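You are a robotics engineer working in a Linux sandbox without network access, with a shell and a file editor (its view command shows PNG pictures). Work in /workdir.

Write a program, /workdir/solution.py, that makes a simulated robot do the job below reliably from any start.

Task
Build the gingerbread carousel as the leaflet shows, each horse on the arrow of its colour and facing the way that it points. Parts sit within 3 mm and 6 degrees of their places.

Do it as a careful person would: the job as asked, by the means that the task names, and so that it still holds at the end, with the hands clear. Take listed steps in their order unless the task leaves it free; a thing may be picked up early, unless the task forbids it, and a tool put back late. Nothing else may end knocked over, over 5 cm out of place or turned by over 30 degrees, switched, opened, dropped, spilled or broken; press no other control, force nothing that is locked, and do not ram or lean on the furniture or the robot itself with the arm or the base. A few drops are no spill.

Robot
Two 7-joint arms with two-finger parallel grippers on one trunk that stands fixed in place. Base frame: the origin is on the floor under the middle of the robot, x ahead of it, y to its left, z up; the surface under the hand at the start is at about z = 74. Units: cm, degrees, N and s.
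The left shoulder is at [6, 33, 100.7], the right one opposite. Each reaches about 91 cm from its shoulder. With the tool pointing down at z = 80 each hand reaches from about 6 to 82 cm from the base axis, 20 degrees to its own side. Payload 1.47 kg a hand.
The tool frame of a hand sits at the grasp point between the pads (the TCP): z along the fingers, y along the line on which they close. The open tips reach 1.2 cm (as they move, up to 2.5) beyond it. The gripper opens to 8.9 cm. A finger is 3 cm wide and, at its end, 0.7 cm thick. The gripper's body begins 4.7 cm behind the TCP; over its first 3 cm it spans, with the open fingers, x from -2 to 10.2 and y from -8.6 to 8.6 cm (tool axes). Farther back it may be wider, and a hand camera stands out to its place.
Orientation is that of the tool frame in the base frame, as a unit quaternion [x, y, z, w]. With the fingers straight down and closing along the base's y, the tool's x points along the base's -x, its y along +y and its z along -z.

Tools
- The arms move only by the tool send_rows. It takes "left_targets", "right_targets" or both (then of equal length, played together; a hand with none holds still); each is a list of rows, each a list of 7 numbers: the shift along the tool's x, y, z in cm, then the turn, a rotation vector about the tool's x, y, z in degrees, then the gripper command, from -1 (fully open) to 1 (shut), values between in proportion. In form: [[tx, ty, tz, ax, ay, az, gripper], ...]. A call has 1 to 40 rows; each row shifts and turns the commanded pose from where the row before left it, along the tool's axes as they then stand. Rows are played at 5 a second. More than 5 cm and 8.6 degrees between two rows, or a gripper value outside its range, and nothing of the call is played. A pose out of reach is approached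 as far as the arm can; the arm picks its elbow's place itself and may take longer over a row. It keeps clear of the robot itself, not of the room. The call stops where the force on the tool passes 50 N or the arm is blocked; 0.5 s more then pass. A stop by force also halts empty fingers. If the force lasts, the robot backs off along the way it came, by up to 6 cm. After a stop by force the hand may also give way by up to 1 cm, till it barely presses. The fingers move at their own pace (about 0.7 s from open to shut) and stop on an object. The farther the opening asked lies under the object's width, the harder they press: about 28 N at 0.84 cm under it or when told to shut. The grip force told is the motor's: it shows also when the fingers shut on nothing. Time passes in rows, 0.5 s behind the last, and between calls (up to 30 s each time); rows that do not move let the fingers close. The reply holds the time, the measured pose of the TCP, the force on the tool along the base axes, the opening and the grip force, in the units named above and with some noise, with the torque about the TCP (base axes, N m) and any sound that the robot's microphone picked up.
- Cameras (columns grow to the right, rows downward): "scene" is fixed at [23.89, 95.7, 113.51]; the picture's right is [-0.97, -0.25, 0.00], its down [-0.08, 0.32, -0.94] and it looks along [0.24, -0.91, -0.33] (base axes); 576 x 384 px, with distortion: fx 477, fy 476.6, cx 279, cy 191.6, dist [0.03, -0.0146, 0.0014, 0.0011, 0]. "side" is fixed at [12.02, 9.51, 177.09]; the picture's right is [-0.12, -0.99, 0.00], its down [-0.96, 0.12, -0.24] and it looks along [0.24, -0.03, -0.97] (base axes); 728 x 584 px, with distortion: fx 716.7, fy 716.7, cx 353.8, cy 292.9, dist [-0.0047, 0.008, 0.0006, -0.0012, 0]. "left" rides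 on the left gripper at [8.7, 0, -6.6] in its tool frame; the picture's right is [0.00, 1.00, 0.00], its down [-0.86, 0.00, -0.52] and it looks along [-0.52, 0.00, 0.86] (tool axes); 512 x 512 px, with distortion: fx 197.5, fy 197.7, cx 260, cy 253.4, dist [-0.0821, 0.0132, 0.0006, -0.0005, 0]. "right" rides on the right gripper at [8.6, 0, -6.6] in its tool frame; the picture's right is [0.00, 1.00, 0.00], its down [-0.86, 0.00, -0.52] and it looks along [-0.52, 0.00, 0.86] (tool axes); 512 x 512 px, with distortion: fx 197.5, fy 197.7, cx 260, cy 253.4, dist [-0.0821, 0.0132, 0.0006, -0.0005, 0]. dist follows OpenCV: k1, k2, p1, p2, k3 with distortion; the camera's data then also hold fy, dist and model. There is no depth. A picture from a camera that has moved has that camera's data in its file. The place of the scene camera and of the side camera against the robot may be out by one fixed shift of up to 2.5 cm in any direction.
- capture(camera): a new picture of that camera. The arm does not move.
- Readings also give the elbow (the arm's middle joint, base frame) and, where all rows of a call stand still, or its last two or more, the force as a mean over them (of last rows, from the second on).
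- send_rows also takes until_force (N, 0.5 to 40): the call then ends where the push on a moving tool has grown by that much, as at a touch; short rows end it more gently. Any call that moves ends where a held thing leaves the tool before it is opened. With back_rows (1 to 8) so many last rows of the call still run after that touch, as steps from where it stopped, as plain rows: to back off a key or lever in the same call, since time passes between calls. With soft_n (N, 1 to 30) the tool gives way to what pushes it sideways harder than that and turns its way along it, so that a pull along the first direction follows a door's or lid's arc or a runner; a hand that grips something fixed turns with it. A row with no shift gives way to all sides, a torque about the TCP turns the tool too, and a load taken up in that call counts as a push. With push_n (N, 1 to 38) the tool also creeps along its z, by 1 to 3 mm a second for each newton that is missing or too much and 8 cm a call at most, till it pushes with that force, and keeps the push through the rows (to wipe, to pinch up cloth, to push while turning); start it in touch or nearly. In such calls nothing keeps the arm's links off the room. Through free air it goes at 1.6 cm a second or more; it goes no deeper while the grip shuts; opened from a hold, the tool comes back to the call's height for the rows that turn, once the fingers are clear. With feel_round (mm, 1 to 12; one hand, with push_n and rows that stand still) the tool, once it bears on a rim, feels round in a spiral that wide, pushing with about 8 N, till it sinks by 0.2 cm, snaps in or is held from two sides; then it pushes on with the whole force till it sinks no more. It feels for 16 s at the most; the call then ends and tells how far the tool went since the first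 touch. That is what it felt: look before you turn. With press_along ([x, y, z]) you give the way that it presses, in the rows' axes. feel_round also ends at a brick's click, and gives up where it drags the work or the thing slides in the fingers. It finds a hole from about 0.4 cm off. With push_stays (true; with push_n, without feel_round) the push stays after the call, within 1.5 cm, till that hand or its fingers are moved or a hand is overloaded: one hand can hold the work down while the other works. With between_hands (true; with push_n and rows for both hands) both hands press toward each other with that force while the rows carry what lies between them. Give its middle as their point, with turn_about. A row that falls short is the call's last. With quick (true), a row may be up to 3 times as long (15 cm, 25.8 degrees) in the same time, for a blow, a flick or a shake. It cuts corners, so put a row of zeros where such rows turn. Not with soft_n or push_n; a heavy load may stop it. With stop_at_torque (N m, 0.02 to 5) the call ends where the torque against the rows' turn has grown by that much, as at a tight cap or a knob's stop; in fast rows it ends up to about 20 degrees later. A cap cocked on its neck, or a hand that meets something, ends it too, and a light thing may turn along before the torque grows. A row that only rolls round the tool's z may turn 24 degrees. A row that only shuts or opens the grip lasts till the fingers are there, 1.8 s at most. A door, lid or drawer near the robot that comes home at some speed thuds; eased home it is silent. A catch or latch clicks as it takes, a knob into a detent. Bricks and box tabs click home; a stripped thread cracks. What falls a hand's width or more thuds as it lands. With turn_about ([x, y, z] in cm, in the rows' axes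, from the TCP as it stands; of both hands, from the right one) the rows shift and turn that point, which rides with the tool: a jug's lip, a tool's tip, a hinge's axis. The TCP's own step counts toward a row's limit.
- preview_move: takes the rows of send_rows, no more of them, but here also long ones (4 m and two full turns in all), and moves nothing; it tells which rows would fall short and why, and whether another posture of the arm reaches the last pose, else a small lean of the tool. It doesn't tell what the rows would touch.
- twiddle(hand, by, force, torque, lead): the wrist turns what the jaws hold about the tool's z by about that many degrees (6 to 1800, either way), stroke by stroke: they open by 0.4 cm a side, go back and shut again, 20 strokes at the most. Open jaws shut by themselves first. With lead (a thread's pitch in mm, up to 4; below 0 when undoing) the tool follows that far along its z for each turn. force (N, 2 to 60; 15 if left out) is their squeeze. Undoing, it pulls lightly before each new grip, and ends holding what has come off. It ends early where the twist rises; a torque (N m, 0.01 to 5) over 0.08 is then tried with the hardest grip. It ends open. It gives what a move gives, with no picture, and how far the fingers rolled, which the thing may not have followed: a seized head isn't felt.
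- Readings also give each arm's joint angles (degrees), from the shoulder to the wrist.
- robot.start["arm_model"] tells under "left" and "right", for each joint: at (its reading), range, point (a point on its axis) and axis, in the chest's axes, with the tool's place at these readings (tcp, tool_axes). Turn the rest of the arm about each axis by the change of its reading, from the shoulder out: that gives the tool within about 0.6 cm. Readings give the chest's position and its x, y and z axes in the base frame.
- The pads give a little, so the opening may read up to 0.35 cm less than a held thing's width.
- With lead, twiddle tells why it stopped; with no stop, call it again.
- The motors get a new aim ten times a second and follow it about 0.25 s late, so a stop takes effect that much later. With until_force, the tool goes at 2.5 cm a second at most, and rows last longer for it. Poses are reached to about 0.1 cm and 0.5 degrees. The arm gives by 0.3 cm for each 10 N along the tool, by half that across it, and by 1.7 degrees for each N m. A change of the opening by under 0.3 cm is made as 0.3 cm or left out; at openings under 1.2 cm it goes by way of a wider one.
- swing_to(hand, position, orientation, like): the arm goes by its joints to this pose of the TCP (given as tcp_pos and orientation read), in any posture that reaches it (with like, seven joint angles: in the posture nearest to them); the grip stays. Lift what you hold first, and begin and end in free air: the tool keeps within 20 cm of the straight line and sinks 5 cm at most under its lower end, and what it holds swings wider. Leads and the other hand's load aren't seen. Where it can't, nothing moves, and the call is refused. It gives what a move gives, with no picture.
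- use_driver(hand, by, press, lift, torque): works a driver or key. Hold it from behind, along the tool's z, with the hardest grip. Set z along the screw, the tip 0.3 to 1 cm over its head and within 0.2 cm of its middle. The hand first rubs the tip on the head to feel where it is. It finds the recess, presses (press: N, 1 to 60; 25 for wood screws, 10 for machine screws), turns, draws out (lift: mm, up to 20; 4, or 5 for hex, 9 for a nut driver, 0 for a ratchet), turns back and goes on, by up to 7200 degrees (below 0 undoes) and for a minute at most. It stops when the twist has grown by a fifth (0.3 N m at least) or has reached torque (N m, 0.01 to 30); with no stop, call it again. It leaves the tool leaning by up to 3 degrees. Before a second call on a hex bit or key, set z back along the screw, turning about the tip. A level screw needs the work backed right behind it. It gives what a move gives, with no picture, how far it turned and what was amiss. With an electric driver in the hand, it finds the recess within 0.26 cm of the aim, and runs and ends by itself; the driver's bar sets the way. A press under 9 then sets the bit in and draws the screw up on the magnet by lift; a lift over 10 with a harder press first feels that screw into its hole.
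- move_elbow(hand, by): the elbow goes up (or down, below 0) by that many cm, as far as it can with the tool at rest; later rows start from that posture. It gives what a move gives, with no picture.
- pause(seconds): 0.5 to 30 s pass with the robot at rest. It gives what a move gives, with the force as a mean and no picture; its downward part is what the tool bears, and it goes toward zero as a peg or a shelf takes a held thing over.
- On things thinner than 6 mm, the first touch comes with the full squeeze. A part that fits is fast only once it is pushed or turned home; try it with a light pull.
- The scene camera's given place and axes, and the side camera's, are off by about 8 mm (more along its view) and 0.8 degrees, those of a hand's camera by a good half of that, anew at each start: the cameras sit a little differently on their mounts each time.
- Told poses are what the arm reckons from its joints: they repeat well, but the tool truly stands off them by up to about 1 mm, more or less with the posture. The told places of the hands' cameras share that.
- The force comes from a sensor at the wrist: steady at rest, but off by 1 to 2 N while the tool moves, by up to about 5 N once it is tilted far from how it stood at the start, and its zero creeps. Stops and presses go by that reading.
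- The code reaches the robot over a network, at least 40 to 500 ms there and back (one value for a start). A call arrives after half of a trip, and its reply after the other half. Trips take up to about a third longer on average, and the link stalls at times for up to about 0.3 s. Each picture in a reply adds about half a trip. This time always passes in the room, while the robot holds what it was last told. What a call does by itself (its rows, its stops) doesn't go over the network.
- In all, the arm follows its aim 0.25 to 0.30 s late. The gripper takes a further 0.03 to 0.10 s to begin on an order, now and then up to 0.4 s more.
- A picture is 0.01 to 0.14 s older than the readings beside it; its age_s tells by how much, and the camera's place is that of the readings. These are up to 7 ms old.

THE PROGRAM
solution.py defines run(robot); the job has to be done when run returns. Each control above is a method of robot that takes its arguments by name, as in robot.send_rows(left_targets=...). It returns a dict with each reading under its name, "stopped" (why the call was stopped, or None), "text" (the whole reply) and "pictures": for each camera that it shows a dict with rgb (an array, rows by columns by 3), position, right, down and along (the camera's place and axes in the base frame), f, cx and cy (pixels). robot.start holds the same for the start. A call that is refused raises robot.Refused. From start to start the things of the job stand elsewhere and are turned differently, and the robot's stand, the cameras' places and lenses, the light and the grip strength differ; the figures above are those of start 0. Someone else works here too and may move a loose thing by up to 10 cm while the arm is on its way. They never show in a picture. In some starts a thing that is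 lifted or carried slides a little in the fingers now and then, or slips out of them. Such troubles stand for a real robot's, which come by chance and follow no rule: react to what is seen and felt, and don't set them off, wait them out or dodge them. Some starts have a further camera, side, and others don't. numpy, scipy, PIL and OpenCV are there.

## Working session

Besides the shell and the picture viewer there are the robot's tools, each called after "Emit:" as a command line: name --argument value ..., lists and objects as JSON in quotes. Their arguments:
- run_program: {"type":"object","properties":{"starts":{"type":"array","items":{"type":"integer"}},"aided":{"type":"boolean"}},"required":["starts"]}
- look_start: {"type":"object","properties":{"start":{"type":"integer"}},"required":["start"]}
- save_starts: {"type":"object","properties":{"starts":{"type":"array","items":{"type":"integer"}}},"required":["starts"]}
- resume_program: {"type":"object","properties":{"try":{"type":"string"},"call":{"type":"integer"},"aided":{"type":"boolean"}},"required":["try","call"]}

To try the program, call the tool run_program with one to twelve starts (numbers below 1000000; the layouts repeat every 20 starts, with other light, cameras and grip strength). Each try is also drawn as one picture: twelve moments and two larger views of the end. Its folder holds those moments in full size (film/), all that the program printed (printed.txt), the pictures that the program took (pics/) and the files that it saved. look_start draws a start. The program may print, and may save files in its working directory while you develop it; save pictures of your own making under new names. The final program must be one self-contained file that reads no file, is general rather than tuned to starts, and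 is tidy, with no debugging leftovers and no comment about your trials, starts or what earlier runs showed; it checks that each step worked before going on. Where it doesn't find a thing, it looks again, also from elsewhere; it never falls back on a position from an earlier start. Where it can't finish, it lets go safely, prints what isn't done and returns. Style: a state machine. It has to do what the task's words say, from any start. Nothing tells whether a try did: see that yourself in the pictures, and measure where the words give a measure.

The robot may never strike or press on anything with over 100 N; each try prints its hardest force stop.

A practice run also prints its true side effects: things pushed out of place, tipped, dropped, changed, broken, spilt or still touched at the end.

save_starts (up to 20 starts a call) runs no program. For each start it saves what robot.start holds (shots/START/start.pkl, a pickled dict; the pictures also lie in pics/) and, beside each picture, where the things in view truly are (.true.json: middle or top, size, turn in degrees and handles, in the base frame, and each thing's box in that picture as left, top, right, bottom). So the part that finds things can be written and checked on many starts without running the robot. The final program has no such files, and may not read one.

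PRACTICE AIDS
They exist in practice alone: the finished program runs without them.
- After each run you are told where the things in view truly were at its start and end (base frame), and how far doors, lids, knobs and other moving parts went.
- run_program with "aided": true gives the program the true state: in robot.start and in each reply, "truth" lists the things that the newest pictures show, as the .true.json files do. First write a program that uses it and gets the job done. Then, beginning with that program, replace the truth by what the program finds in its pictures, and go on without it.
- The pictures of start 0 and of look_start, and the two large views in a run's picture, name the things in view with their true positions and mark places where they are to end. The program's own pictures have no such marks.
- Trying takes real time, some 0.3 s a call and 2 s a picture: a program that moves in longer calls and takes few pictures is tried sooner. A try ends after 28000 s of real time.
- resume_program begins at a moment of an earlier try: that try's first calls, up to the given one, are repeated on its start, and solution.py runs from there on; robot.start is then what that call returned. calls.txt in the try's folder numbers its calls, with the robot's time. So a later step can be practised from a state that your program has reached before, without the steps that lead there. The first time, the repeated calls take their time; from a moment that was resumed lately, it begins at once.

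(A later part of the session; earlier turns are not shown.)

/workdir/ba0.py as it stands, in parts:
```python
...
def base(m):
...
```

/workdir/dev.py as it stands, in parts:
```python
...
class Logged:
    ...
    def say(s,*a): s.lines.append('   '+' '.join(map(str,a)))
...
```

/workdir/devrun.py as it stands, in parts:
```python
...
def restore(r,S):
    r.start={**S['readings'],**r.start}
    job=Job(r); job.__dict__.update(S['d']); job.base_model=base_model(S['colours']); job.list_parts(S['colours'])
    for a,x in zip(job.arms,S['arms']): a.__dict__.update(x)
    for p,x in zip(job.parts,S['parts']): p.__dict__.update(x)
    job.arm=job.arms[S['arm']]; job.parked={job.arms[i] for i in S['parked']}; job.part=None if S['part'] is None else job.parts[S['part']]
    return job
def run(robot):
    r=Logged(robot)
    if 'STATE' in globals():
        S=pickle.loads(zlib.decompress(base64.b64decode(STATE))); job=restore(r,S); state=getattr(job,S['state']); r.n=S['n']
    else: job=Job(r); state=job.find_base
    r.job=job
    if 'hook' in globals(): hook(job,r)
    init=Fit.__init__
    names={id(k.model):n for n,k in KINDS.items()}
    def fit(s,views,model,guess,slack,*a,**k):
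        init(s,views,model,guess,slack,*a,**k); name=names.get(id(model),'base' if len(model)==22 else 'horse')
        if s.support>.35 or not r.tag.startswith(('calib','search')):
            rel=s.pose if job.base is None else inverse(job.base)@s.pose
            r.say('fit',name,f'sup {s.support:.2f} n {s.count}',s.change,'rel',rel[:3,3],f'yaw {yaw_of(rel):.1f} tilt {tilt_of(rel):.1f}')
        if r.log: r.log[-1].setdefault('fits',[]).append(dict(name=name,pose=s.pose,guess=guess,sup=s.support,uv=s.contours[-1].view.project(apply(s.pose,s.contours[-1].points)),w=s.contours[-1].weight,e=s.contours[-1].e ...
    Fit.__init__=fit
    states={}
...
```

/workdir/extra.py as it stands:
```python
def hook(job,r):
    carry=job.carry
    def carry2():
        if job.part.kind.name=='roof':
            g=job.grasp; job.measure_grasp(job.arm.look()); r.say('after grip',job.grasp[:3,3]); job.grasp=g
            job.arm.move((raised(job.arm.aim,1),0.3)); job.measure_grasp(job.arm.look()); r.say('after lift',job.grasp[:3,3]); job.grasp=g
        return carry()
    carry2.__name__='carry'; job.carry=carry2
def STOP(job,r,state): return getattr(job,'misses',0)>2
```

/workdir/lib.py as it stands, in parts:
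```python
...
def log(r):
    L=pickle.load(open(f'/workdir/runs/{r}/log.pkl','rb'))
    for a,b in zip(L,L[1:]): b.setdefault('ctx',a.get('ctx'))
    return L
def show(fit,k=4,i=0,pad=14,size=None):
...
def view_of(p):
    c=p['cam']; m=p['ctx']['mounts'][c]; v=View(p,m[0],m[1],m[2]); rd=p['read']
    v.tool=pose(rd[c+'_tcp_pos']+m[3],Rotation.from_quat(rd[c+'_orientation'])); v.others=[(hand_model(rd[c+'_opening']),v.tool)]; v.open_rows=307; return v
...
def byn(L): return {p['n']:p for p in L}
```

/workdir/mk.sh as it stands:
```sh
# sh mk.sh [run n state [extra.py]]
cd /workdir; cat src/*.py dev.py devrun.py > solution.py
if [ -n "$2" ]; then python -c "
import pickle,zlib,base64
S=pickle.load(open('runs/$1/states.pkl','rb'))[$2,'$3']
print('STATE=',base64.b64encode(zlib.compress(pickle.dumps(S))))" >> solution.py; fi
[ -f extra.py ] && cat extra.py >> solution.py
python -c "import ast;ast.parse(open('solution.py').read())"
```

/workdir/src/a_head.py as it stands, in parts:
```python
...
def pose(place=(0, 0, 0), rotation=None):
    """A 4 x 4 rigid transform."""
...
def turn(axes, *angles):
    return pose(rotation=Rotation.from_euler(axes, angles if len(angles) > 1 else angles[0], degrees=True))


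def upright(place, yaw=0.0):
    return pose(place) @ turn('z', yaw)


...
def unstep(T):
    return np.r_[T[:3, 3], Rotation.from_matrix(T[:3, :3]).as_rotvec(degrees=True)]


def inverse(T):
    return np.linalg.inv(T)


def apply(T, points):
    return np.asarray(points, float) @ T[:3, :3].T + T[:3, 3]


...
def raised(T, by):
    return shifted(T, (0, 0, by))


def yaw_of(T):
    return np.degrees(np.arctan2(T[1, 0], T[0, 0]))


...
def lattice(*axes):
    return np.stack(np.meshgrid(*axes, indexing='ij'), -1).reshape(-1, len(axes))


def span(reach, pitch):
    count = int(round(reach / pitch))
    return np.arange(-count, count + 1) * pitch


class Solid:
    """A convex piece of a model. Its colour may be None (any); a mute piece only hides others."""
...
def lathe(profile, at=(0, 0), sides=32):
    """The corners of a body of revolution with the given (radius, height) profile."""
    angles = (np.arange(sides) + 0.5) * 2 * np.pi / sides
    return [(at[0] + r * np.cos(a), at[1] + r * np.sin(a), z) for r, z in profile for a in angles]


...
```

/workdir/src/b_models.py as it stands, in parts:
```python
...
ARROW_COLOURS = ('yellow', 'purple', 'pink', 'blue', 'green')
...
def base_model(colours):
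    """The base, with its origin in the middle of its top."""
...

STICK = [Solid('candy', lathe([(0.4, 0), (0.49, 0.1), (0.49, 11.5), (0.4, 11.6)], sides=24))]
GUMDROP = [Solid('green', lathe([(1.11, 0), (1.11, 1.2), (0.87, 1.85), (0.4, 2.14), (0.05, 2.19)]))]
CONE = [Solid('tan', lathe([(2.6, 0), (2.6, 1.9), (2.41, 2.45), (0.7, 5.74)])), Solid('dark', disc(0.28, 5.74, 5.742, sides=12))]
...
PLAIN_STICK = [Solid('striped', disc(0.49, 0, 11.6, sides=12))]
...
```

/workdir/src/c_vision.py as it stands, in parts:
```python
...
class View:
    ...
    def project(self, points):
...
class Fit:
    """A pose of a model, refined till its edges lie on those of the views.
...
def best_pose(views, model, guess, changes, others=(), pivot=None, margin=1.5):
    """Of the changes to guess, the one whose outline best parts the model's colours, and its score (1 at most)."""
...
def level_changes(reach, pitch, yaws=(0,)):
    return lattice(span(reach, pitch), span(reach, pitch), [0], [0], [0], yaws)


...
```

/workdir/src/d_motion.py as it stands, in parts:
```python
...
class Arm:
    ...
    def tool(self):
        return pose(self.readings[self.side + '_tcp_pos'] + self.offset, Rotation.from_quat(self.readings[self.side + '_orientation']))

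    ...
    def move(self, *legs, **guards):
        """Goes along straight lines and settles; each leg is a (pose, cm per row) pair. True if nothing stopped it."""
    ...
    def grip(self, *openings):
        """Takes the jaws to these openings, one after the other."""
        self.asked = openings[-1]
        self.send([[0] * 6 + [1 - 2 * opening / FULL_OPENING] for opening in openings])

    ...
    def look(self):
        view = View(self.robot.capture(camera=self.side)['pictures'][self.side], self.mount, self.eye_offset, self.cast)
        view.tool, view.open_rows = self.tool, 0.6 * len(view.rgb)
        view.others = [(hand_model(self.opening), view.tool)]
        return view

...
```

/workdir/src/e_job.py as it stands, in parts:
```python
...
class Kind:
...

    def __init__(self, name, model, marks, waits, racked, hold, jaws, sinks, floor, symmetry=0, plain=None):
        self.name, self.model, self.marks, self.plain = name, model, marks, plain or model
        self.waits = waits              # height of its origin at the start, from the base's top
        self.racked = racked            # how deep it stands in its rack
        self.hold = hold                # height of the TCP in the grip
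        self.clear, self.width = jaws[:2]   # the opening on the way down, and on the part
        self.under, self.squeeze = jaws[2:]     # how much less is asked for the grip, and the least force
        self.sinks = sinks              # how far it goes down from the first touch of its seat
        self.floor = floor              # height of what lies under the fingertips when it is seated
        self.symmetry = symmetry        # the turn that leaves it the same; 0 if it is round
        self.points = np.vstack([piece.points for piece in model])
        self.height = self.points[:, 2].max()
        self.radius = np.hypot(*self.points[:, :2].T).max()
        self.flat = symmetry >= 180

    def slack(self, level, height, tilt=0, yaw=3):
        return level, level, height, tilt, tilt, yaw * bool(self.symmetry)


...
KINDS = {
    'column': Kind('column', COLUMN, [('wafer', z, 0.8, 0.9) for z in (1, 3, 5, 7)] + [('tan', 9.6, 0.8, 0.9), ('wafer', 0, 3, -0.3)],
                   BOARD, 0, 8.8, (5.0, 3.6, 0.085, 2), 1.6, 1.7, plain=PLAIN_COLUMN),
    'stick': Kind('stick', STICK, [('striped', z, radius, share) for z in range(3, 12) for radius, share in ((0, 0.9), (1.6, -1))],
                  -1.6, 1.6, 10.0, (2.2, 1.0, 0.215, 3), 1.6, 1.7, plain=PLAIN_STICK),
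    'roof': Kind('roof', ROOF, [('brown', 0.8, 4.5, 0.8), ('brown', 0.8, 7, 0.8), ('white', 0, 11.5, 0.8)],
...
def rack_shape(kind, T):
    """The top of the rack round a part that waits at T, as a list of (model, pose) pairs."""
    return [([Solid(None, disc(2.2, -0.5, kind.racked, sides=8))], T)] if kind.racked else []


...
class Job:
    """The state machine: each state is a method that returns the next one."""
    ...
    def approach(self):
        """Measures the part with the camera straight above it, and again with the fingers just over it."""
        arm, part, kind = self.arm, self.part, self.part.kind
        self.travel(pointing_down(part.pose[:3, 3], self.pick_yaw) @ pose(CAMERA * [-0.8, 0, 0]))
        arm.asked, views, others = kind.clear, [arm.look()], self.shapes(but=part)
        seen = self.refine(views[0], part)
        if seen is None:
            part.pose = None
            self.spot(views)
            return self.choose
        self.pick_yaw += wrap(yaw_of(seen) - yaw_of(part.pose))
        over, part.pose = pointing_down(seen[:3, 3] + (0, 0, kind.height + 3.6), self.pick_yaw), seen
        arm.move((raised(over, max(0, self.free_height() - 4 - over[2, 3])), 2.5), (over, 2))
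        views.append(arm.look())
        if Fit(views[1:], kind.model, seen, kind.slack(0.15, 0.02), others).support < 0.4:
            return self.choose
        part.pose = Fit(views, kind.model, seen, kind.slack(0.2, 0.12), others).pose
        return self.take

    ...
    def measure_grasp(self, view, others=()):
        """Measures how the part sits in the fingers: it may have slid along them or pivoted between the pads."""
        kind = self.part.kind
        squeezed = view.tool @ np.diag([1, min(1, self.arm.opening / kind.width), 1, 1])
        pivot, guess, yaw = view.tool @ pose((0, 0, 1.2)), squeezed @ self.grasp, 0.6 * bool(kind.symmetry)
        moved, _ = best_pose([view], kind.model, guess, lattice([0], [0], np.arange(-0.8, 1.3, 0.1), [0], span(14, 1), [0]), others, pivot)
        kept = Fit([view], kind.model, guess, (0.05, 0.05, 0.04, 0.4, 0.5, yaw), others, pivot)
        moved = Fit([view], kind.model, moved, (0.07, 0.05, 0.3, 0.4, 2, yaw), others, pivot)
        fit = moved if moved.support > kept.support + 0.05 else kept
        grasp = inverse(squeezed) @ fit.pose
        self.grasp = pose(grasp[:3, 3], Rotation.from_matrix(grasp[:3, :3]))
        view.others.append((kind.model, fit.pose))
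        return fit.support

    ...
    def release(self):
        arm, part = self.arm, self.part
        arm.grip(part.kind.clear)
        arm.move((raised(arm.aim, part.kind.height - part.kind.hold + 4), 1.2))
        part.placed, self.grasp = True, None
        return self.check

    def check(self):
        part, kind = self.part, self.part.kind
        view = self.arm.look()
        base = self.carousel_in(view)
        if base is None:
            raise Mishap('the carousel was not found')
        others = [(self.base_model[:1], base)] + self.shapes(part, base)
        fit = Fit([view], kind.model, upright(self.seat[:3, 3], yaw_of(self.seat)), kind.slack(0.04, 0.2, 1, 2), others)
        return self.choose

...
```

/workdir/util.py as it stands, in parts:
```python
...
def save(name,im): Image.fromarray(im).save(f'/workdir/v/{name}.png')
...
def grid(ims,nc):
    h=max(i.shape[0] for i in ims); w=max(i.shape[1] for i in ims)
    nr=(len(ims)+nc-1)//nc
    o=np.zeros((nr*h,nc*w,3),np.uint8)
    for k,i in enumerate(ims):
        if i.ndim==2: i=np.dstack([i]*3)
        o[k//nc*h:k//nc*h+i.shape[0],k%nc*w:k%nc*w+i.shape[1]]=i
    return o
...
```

View /workdir/v/s1.png

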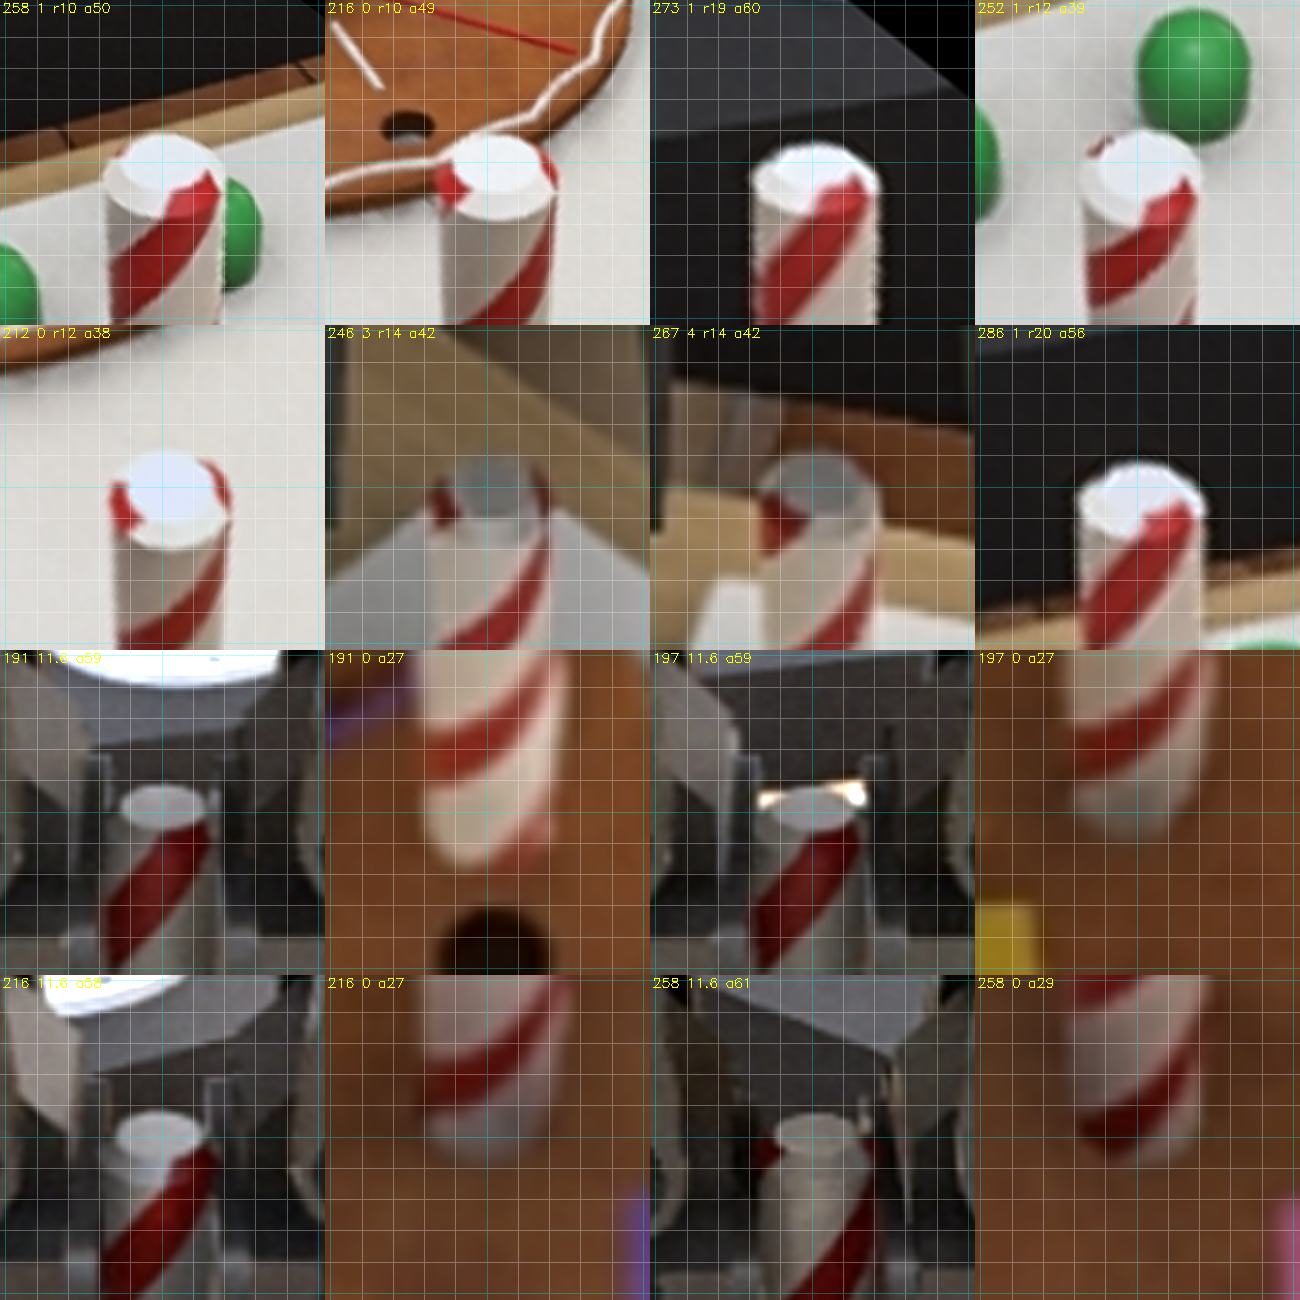

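```bash
cd /workdir && cat > t.py <<'E'
from lib import *
L=log('017_start0'); B=byn(L)
ims=[]
def unwrap(v,T):
    e=apply(inverse(T),v.eye); a0=np.degrees(np.arctan2(e[1],e[0]))
    a=np.radians(a0+np.arange(-75,76,1.5)); z=np.arange(11.8,-.2,-.015)
    P=np.stack(np.broadcast_arrays(.5*np.cos(a)[None],.5*np.sin(a)[None],z[:,None]),-1)
    uv=v.project(apply(T,P)).astype(np.float32); im=cv2.remap(v.rgb,uv[...,0],uv[...,1],cv2.INTER_CUBIC)
    red=np.log((im[...,0].clip(0)+10)/(im[...,1].clip(0)+10))
    out=[]
    for col in (30,50,70):
        r=red[:,col]; s=r>0.42; k=np.flatnonzero(s[1:]!=s[:-1]); out.append((round(np.degrees(a[col])+yaw_of(T)),z[k].round(2)))
    return im.clip(0,255).astype(np.uint8),out
for n in (185,206,225,246,267):
    p=B[n]; v=view_of(p); T=p['fits'][-1]['pose'].copy(); T[2,3]=p['ctx']['base'][2,3]-1.6
    T=Fit([view_of(B[n-2]),v],STICK,T,(.2,.2,0,0,0,0),rack_shape(KINDS['stick'],T)).pose
    im,o=unwrap(v,T); ims.append(im); print(n,*o,sep='\n ')
for n in (201,220,240,262,286):
    p=B[n]; v=view_of(p); T=p['fits'][-1]['pose']
    im,o=unwrap(v,T); ims.append(im); print(n,o[1])
save('s1',grid(ims,10))
E
time python t.py
```

```text
185
 (-90, array([11.3 , 10.54,  9.01,  8.35,  6.8 ,  6.08,  4.55,  3.86,  2.3 ,  1.7 ]))
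 (-60, array([11.77, 10.93,  9.41,  8.71,  7.18,  6.53,  4.94,  4.28,  2.71,  2.03]))
 (-30, array([11.8 , 11.36,  9.76,  9.22,  7.45,  7.  ,  5.14,  4.87]))
206
 (-90, array([11.3 , 10.55,  9.07,  8.35,  6.82,  6.1 ,  4.58,  3.92,  2.39,  1.78]))
 (-60, array([11.78, 10.94,  9.44,  8.72,  7.21,  6.53,  4.97,  4.31,  2.68,  2.03]))
 (-30, array([11.78, 11.38,  9.76,  9.2 ,  7.48,  7.  ,  5.18,  4.81,  2.92,  2.6 ]))
225
 (-90, array([11.33, 10.58,  9.1 ,  8.39,  6.85,  6.16,  4.63,  4.  ,  2.42,  1.84]))
 (-60, array([10.97,  9.49,  8.78,  7.25,  6.59,  5.03,  4.39,  2.69,  2.11]))
 (-30, array([11.42,  9.82,  9.26,  7.55,  7.12,  5.26,  4.87,  2.93,  2.78]))
246
 (14, array([11.8 , 10.28,  9.53,  8.02,  7.34,  5.8 ,  5.09,  3.58,  2.86]))
 (44, array([10.66,  9.88,  8.41,  7.66,  6.14,  5.39,  3.91,  3.19]))
 (74, array([10.99, 10.24,  8.69,  7.99,  6.44,  5.74,  4.18,  3.49,  1.9 ,  1.58]))
267
 (-17, array([11.53, 10.07,  9.29,  7.82,  7.09,  5.62,  4.9 ,  3.37,  2.69]))
 (13, array([10.46,  9.7 ,  8.21,  7.48,  5.98,  5.24,  3.73,  3.02]))
 (43, array([10.79, 10.09,  8.54,  7.87,  6.31,  5.68,  4.06,  3.44]))
201 (-14, array([10.97,  9.47,  8.71,  7.16,  6.44,  4.87,  4.18,  2.59,  1.79,  1.43]))
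220 (-30, array([11.38, 10.61,  9.11,  8.35,  6.85,  6.04,  4.6 ,  3.79,  2.32,  1.3 ,  0.85,  0.25, -0.14]))
240 (-15, array([11.76, 10.91,  9.44,  8.69,  7.18,  6.44,  4.93,  4.25,  2.71,  1.94,  1.33]))
262 (-317, array([10.72,  9.92,  8.47,  7.64,  6.23,  5.36,  3.95,  3.11,  0.83]))
286 (44, array([10.33,  9.55,  8.06,  7.3 ,  5.81,  5.02,  3.55,  2.78,  1.12]))
real	0m1.968s
user	0m2.026s
sys	0m0.147s
```

View /workdir/v/s1.png

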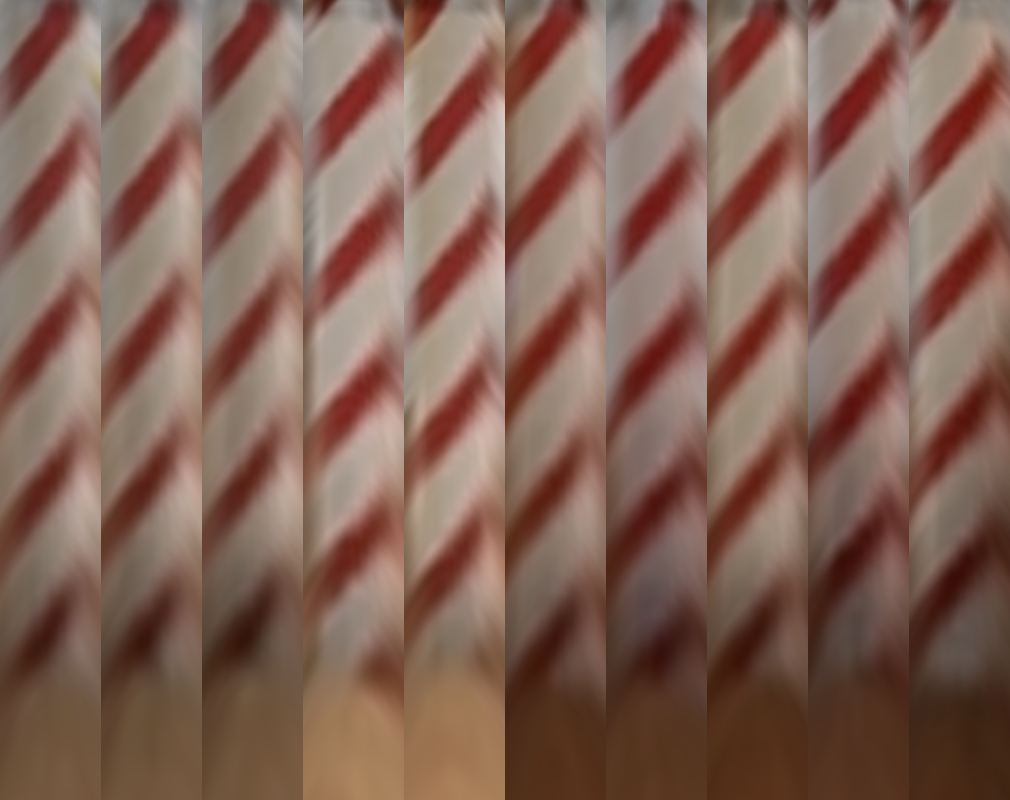

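```bash
cd /workdir && python - <<'E'
s=open('src/b_models.py').read()
s=s.replace("""STICK = [Solid('candy', lathe([(0.4, 0), (0.49, 0.1), (0.49, 11.5), (0.4, 11.6)], sides=24))]
""","""def stripe_patch(angle):
    \"\"\"An eighth of a turn of a stick's red spiral, from this angle on; the spiral rises by 4.5 cm a turn.\"\"\"
    angles = angle + np.array([0, 22.5, 45])
    return Solid('red', [(0.502 * np.cos(np.radians(a)), 0.502 * np.sin(np.radians(a)), np.clip(a / 80 + side, 0.15, 11.45))
                         for a in angles for side in (-0.38, 0.38)])


STICK = [Solid('candy', lathe([(0.35, 0), (0.5, 0.15), (0.5, 11.45), (0.35, 11.6)], sides=16))]
""")
open('src/b_models.py','w').write(s)
E
cat > t.py <<'E'
from lib import *
L=log('017_start0'); B=byn(L)
def patch(angle,start):
    angles=angle+np.array([0,22.5,45])
    return Solid('red',[(0.503*np.cos(np.radians(a+start)),0.503*np.sin(np.radians(a+start)),np.clip(a/80+side,.15,11.45)) for a in angles for side in(-.38,.38)])
M=STICK+[patch(a,s) for s in(0,180) for a in 11.25+45*np.arange(0,20)]
k=KINDS['stick']; ims=[]
for n,m,e in ((185,191,197),(206,212,216),(225,231,236),(246,252,258),(267,273,277)):
    p=B[n]; vs=[view_of(B[n-2]),view_of(p)]; T0=p['fits'][-1]['pose']; T=T0.copy(); base=p['ctx']['base']; T[2,3]=base[2,3]-1.6; o=rack_shape(k,T)
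    T=Fit(vs,STICK,T,(.2,.2,0.04,0,0,0),o).pose; t=time.time()
    T1,s=max((best_pose(vs[1:],M,T@turn('z',y),np.zeros((1,6)),o) for y in range(0,180,15)),key=lambda e:e[1])
    f=Fit(vs,M,T1,(.2,.2,.05,0,0,10),o); print(n,'phase %.1f'%yaw_of(f.pose),'s %.2f sup %.2f'%(s,f.support),(inverse(base)@T)[:3,3],(inverse(base)@f.pose)[:3,3],round(time.time()-t,1))
    ims.append(show(f,size=500,i=1))
    G=B[m]['ctx']['before']['d']['grasp']@inverse(T0)@f.pose; G[1,3]=0; print('  prior',G[:3,3],unstep(G@inverse(turn('z',yaw_of(G))@turn('x',180)))[3:5])
    for j in (m,e):
        v=view_of(B[j]); pivot=v.tool@pose((0,0,1.2)); oo=[] if j==m else [(base_model(ARROW_COLOURS)[:1],base)]
        C,s=best_pose([v],M,v.tool@G,lattice([0],[0],np.arange(-.8,1.3,.1),[0],span(14,1),[0]),oo,pivot)
        a=Fit([v],M,v.tool@G,(.05,.05,.04,.4,.5,2),oo,pivot); b=Fit([v],M,C,(.07,.05,.3,.4,2,2),oo,pivot)
        print('  ',j,'kept %.2f'%a.support,a.change,(inverse(v.tool)@a.pose)[:3,3],'| moved %.2f %.2f'%(s,b.support),unstep(inverse(pivot)@b.pose@inverse(G)@inverse(v.tool)@pivot)[[0,2,4]],(inverse(v.tool)@b.pose)[:3,3])
        if j==m: ims.append(show(a,size=500))
        G=inverse(v.tool)@a.pose
save('s1',grid(ims,10))
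E
time python t.py
```

```text
185 phase 125.9 s 0.47 sup 0.73 [-11.355 -21.626  -1.575] [-11.387 -21.591  -1.558] 0.3
  prior [-0.037  0.     9.962] [0.058 0.099]
   191 kept 0.84 [-0.026 -0.006 -0.022 -0.051  0.273  0.642  0.006] [-0.021  0.002  9.94 ] | moved 0.61 0.85 [-0.026 -0.024  0.297] [-0.018  0.002  9.938]
   197 kept 0.84 [-0.028  0.003 -0.008 -0.048 -0.205  0.074  0.004] [-0.08   0.012  9.933] | moved 0.62 0.79 [ 0.007 -0.096 -0.159] [-0.037  0.021  9.844]
206 phase 121.1 s 0.41 sup 0.78 [-11.4   -26.212  -1.608] [-11.422 -26.192  -1.632] 0.3
  prior [-0.06   0.     9.946] [-0.214 -0.141]
   212 kept 0.72 [ 0.076 -0.009  0.048 -0.083 -0.062 -3.879  0.002] [0.008 0.008 9.994] | moved 0.50 0.72 [0.035 0.099 0.119] [-0.006  0.007 10.045]
   216 kept 0.77 [-0.003 -0.019 -0.017 -0.308 -0.076 -2.667  0.002] [-0.005  0.037  9.976] | moved 0.64 0.77 [ 0.047 -0.085 -0.256] [0.018 0.039 9.909]
225 phase 118.8 s 0.40 sup 0.76 [-11.329 -30.838  -1.613] [-11.349 -30.817  -1.633] 0.4
  prior [0.039 0.    9.958] [-0.057 -0.099]
   231 kept 0.82 [ 0.003 -0.019 -0.027 -0.12  -0.137 -1.756  0.006] [ 0.021 -0.002  9.931] | moved 0.58 0.82 [ 0.048 -0.069 -0.374] [ 0.03  -0.003  9.889]
   236 kept 0.82 [ 0.021  0.006  0.011 -0.328 -0.351 -1.056  0.005] [-0.011  0.055  9.941] | moved 0.53 0.81 [ 0.038 -0.001 -0.499] [-0.017  0.052  9.929]
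246 phase 125.8 s 0.56 sup 0.73 [-11.508 -35.45   -1.591] [-11.528 -35.434  -1.611] 0.3
  prior [-0.058  0.    10.043] [-0.044  0.106]
   252 kept 0.76 [-0.02   0.039 -0.004  0.438  0.266  0.738  0.001] [-0.037 -0.029 10.039] | moved 0.55 0.75 [-0.042  0.006  0.416] [-0.036 -0.028 10.049]
   258 kept 0.78 [-0.014 -0.009 -0.038 -0.229  0.541 -0.437  0.002] [ 0.032 -0.003 10.   ] | moved 0.57 0.77 [-0.003 -0.051  0.56 ] [0.047 0.001 9.987]
267 phase 115.0 s 0.48 sup 0.77 [-11.452 -39.926  -1.563] [-11.494 -39.931  -1.552] 0.3
  prior [-0.093  0.    10.103] [0.227 0.03 ]
   273 kept 0.86 [ 0.023 -0.025  0.002 -0.206 -0.623 -3.106  0.003] [-0.166  0.015 10.104] | moved 0.59 0.88 [ 0.071 -0.031 -0.903] [-0.161  0.014 10.069]
   277 kept 0.87 [ 0.037  0.01   0.009 -0.023  0.029 -1.352  0.004] [-0.123  0.032 10.113] | moved 0.66 0.86 [0.043 0.007 0.025] [-0.119  0.034 10.111]
real	0m6.299s
user	0m6.365s
sys	0m0.168s
```

View /workdir/v/s1.png

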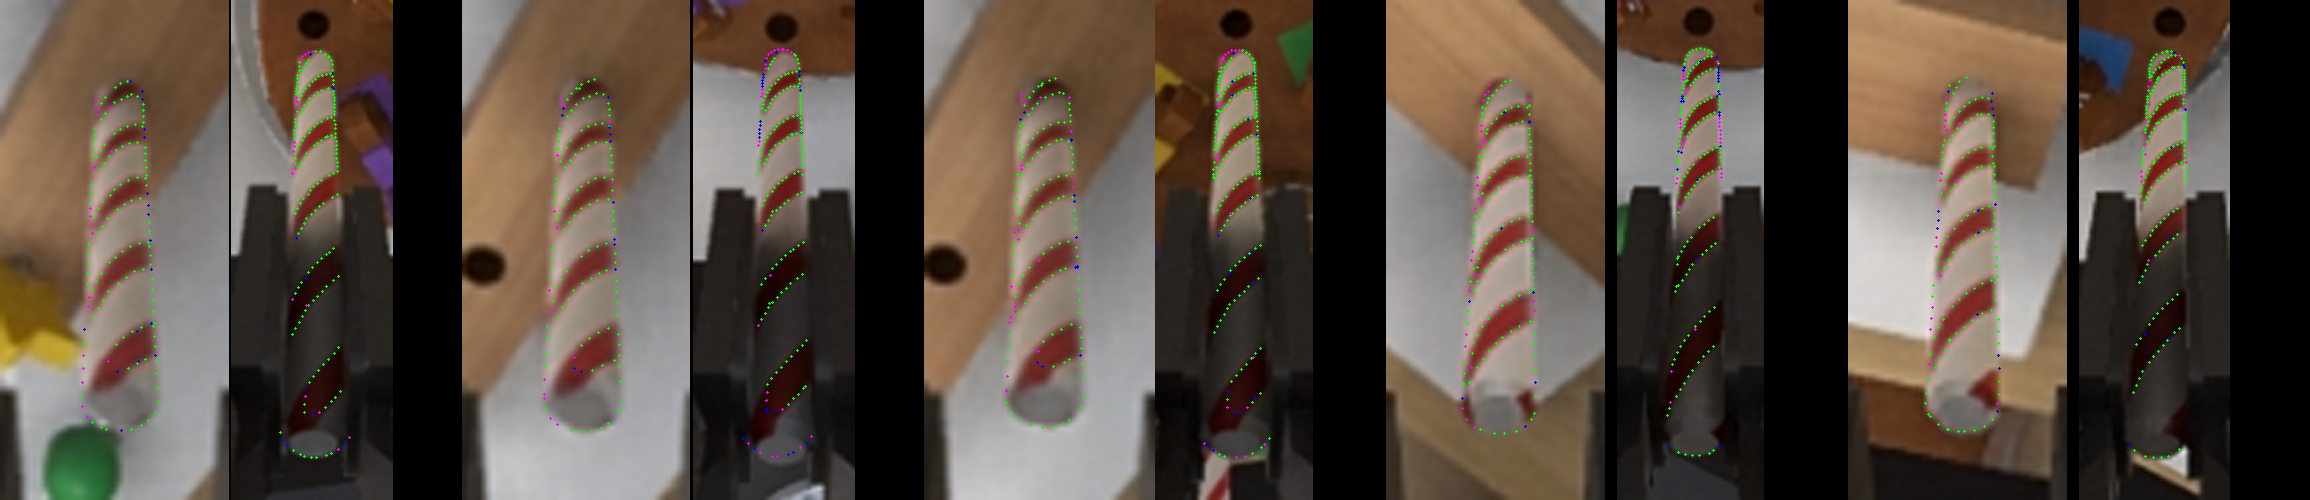

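```bash
cd /workdir && python - <<'E'
s=open('src/b_models.py').read()
a=s.index("def stripe_patch"); b=s.index("STICK = [")
s=s[:a]+'''def stripe_patch(start, first):
    """An eighth of a turn of a stick's red spiral, which rises by 4.5 cm a turn from the angle start."""
    return Solid('red', [apply(turn('z', start + angle), (0.503, 0, np.clip(angle / 80 + side, 0.15, 11.45)))
                         for angle in first + np.array([0, 22.5, 45]) for side in (-0.38, 0.38)])


'''+s[b:]
s=s.replace("GUMDROP = [","STRIPED_STICK = STICK + [stripe_patch(start, first) for start in (0, 180) for first in np.arange(11.25, 900, 45)]\nGUMDROP = [")
open('src/b_models.py','w').write(s)
s=open('src/e_job.py').read()
s=s.replace("symmetry=0, plain=None):","symmetry=0, plain=None, fine=None):")
s=s.replace("""        self.name, self.model, self.marks, self.plain = name, model, marks, plain or model
""","""        self.name, self.model, self.marks = name, model, marks
        self.plain, self.fine = plain or model, fine or model   # for the search, and for close views
""")
s=s.replace("tilt, tilt, yaw * bool(self.symmetry)","tilt, tilt, yaw")
s=s.replace("plain=PLAIN_STICK)","plain=PLAIN_STICK, fine=STRIPED_STICK)")
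s=s.replace("""        part.pose = Fit(views, kind.model, seen, kind.slack(0.2, 0.12), others).pose
""","""        if kind.fine is not kind.model:
            trials = [best_pose(views[1:], kind.fine, seen @ turn('z', yaw), level_changes(0, 1), others) for yaw in range(0, 180, 12)]
            seen = max(trials, key=lambda trial: trial[1])[0]
        part.pose = Fit(views, kind.fine, seen, kind.slack(0.2, 0.06, yaw=8), others).pose
""")
a=s.index("        pivot, guess, yaw = view.tool"); b=s.index("        fit = moved if")
s=s[:a]+"""        pivot, guess = view.tool @ pose((0, 0, 1.2)), squeezed @ self.grasp
        moved, _ = best_pose([view], kind.fine, guess, lattice([0], [0], np.arange(-0.8, 1.3, 0.1), [0], span(14, 1), [0]), others, pivot)
        kept = Fit([view], kind.fine, guess, (0.05, 0.05, 0.04, 0.4, 0.5, 1.5), others, pivot)
        moved = Fit([view], kind.fine, moved, (0.07, 0.05, 0.3, 0.4, 2, 1.5), others, pivot)
"""+s[b:]
s=s.replace("""        arm, part = self.arm, self.part
        arm.grip(part.kind.clear)
""","""        arm, part = self.arm, self.part
        if not part.kind.symmetry:
            part.seat = upright(part.seat[:3, 3], yaw_of(arm.tool @ self.grasp) - yaw_of(self.base))
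        arm.grip(part.kind.clear)
""")
s=s.replace("fit = Fit([view], kind.model, upright(self.seat[:3, 3], yaw_of(self.seat)), kind.slack(0.04, 0.2, 1, 2), others)","fit = Fit([view], kind.fine, base @ part.seat, kind.slack(0.06, 0.2, 1, 2), others)")
open('src/e_job.py','w').write(s)
s=open('devrun.py').read()
s=s.replace("names={id(k.model):n for n,k in KINDS.items()}","names={id(m):n for n,k in KINDS.items() for m in(k.model,k.fine)}")
s=s.replace("    for p,x in zip(job.parts,S['parts']): p.__dict__.update(x)","    for p,x in zip(job.parts,S['parts']): p.__dict__.update({k:v for k,v in x.items() if k!='seat' or x['placed']})")
open('devrun.py','w').write(s)
E
sh mk.sh 016_start0 180 choose
```

```text
(no output)
```

Emit:
resume_program --try "016_start0" --call 180

```text
start 0: the program crashed; ended at 374 s after 0 calls; force stops 0; side effects: none; picture: runs/019_start0/film.png
truly, at the start (base frame, cm): gingerbread base middle [48.2, 13.0, 76.9], turned -90.0 degrees; pink gingerbread horse middle [51.2, -20.2, 79.0], turned 180.0 degrees; blue gingerbread horse middle [51.2, -4.6, 79.0], turned 0.0 degrees; green gingerbread horse middle [51.2, -25.4, 79.0], turned 0.0 degrees; yellow gingerbread horse middle [51.2, -9.8, 79.0], turned 180.0 degrees; purple gingerbread horse middle [51.2, -15.0, 79.0], turned 0.0 degrees; wafer column middle [33.7, 29.5, 80.8], turned -90.0 degrees; candy stick middle [36.7, -8.6, 82.6], turned -90.0 degrees; gumdrop middle [31.5, 23.4, 76.5], turned -90.0 degrees; candy stick middle [36.7, -13.2, 82.6], turned -90.0 degrees; gumdrop middle [31.5, 18.2, 76.5], turned -90.0 degrees; candy stick middle [36.7, -17.8, 82.6], turned -90.0 degrees; gumdrop middle [31.5, 13.0, 76.5], turned -90.0 degrees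; candy stick middle [36.7, -22.4, 82.6], turned -90.0 degrees; gumdrop middle [31.5, 7.8, 76.5], turned -90.0 degrees; candy stick middle [36.7, -27.0, 82.6], turned -90.0 degrees
truly, at the end (base frame, cm): gingerbread base middle [48.2, 13.0, 76.9], turned -90.0 degrees; pink gingerbread horse middle [41.8, 13.0, 79.8], turned -90.0 degrees; blue gingerbread horse middle [46.2, 6.9, 79.8], turned -18.0 degrees; green gingerbread horse middle [53.3, 9.2, 79.8], turned 54.0 degrees; yellow gingerbread horse middle [53.4, 16.7, 79.8], turned 126.0 degrees; purple gingerbread horse middle [46.2, 19.1, 79.8], turned -162.0 degrees; wafer column middle [48.2, 13.0, 82.2], turned -106.0 degrees; candy stick middle [36.7, -8.6, 82.6], turned -90.0 degrees; gumdrop middle [31.5, 23.4, 76.5], turned -90.0 degrees; candy stick middle [36.7, -13.2, 82.6], turned -90.0 degrees; gumdrop middle [31.5, 18.2, 76.5], turned -90.0 degrees; candy stick middle [36.7, -17.8, 82.6], turned -90.0 degrees; gumdrop middle [31.5, 13.0, 76.5], turned -90.0 degrees; candy stick middle [36.7, -22.4, 82.6], turned -90.0 degrees; gumdrop middle [31.5, 7.8, 76.5], turned -90.0 degrees; candy stick middle [36.7, -27.0, 82.6], turned -90.0 degrees
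real 0 s
Traceback (most recent call last):
  File "solution.py", line 1218, in run
    if job.arm is not None: S=snapshot(job); S.update(state=name,n=r.n); S=pickle.loads(pickle.dumps(S)); states[r.n,name]=S
                                                                                        ~~~~~~~~~~~~^^^
AttributeError: Can't get local object 'hook.<locals>.carry2'
```

```bash
cd /workdir && cat > extra.py <<'E'
def hook(job,r):
    old=Job.carry
    def carry(job):
        if job.part.kind.name=='roof':
            g=job.grasp; job.measure_grasp(job.arm.look()); r.say('after grip',job.grasp[:3,3]); job.grasp=g
            job.arm.move((raised(job.arm.aim,1),0.3)); job.measure_grasp(job.arm.look()); r.say('after lift',job.grasp[:3,3]); job.grasp=g
        return old(job)
    Job.carry=carry
def STOP(job,r,state): return getattr(job,'misses',0)>2
E
sh mk.sh 016_start0 180 choose
```

```text
(no output)
```

Emit:
resume_program --try "016_start0" --call 180

```text
start 0: the program crashed; ended at 399 s after 11 calls; force stops 0; side effects: candy pole0 is still touched; picture: runs/020_start0/film.png
truly, at the start (base frame, cm): gingerbread base middle [48.2, 13.0, 76.9], turned -90.0 degrees; pink gingerbread horse middle [51.2, -20.2, 79.0], turned 180.0 degrees; blue gingerbread horse middle [51.2, -4.6, 79.0], turned 0.0 degrees; green gingerbread horse middle [51.2, -25.4, 79.0], turned 0.0 degrees; yellow gingerbread horse middle [51.2, -9.8, 79.0], turned 180.0 degrees; purple gingerbread horse middle [51.2, -15.0, 79.0], turned 0.0 degrees; wafer column middle [33.7, 29.5, 80.8], turned -90.0 degrees; candy stick middle [36.7, -8.6, 82.6], turned -90.0 degrees; gumdrop middle [31.5, 23.4, 76.5], turned -90.0 degrees; candy stick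 middle [36.7, -13.2, 82.6], turned -90.0 degrees; gumdrop middle [31.5, 18.2, 76.5], turned -90.0 degrees; candy stick middle [36.7, -17.8, 82.6], turned -90.0 degrees; gumdrop middle [31.5, 13.0, 76.5], turned -90.0 degrees; candy stick middle [36.7, -22.4, 82.6], turned -90.0 degrees; gumdrop middle [31.5, 7.8, 76.5], turned -90.0 degrees; candy stick middle [36.7, -27.0, 82.6], turned -90.0 degrees
truly, at the end (base frame, cm): gingerbread base middle [48.2, 13.0, 76.9], turned -90.0 degrees; pink gingerbread horse middle [41.8, 13.0, 79.8], turned -90.0 degrees; blue gingerbread horse middle [46.2, 6.9, 79.8], turned -18.0 degrees; green gingerbread horse middle [53.3, 9.2, 79.8], turned 54.0 degrees; yellow gingerbread horse middle [53.4, 16.7, 79.8], turned 126.0 degrees; purple gingerbread horse middle [46.2, 19.1, 79.8], turned -162.0 degrees; wafer column middle [48.2, 13.0, 82.2], turned -106.0 degrees; candy stick middle [50.8, 20.3, 86.7], turned -45.0 degrees; gumdrop middle [31.5, 23.4, 76.5], turned -90.0 degrees; candy stick middle [36.7, -13.2, 82.6], turned -90.0 degrees; gumdrop middle [31.5, 18.2, 76.5], turned -90.0 degrees; candy stick middle [36.7, -17.8, 82.6], turned -90.0 degrees; gumdrop middle [31.5, 13.0, 76.5], turned -90.0 degrees; candy stick middle [36.7, -22.4, 82.6], turned -90.0 degrees; gumdrop middle [31.5, 7.8, 76.5], turned -90.0 degrees; candy stick middle [36.7, -27.0, 82.6], turned -90.0 degrees
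real 53 s
Traceback (most recent call last):
  File "solution.py", line 1219, in run
    try: nxt=state()
             ~~~~~^^
  File "solution.py", line 1081, in line_up
    if apart(self.entry(), arm.aim) > 1:
             ~~~~~~~~~~^^
TypeError: 'numpy.ndarray' object is not callable
```

```bash
cd /workdir && sed -i "s/job=Job(r); job.__dict__.update(S\['d'\]);/job=Job(r); job.__dict__.update({k:v for k,v in S['d'].items() if not hasattr(Job,k)});/" devrun.py && sh mk.sh 016_start0 180 choose
```

```text
(no output)
```

Emit:
resume_program --try "016_start0" --call 180

```text
start 0: the program ran to its end; ended at 910 s after 289 calls; force stops 0; side effects: none; picture: runs/021_start0/film.png
truly, at the start (base frame, cm): gingerbread base middle [48.2, 13.0, 76.9], turned -90.0 degrees; pink gingerbread horse middle [51.2, -20.2, 79.0], turned 180.0 degrees; blue gingerbread horse middle [51.2, -4.6, 79.0], turned 0.0 degrees; green gingerbread horse middle [51.2, -25.4, 79.0], turned 0.0 degrees; yellow gingerbread horse middle [51.2, -9.8, 79.0], turned 180.0 degrees; purple gingerbread horse middle [51.2, -15.0, 79.0], turned 0.0 degrees; wafer column middle [33.7, 29.5, 80.8], turned -90.0 degrees; candy stick middle [36.7, -8.6, 82.6], turned -90.0 degrees; gumdrop middle [31.5, 23.4, 76.5], turned -90.0 degrees; candy stick middle [36.7, -13.2, 82.6], turned -90.0 degrees; gumdrop middle [31.5, 18.2, 76.5], turned -90.0 degrees; candy stick middle [36.7, -17.8, 82.6], turned -90.0 degrees; gumdrop middle [31.5, 13.0, 76.5], turned -90.0 degrees; candy stick middle [36.7, -22.4, 82.6], turned -90.0 degrees; gumdrop middle [31.5, 7.8, 76.5], turned -90.0 degrees; candy stick middle [36.7, -27.0, 82.6], turned -90.0 degrees
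truly, at the end (base frame, cm): gingerbread base middle [48.2, 13.0, 76.9], turned -90.0 degrees; pink gingerbread horse middle [41.8, 13.0, 79.8], turned -90.0 degrees; blue gingerbread horse middle [46.2, 6.9, 79.8], turned -18.0 degrees; green gingerbread horse middle [53.3, 9.2, 79.8], turned 54.0 degrees; yellow gingerbread horse middle [53.4, 16.7, 79.8], turned 126.0 degrees; purple gingerbread horse middle [46.2, 19.1, 79.8], turned -162.0 degrees; wafer column middle [48.2, 13.0, 82.2], turned -106.0 degrees; candy stick middle [50.6, 20.4, 82.6], turned -46.0 degrees; gumdrop middle [31.5, 23.4, 76.5], turned -90.0 degrees; candy stick middle [41.9, 17.6, 82.6], turned -62.0 degrees; gumdrop middle [50.7, 20.4, 88.3], turned -15.0 degrees; candy stick middle [56.0, 13.0, 82.6], turned -45.0 degrees; gumdrop middle [56.0, 13.0, 88.3], turned 74.0 degrees; candy stick middle [41.9, 8.4, 82.6], turned -90.0 degrees; gumdrop middle [31.6, 7.8, 76.5], turned -96.0 degrees; candy stick middle [50.6, 5.6, 82.6], turned -60.0 degrees
Stopped: the gumdrop could not be taken to its seat
Not done: gumdrop, gumdrop, gumdrop, cone, star
real 756 s
```

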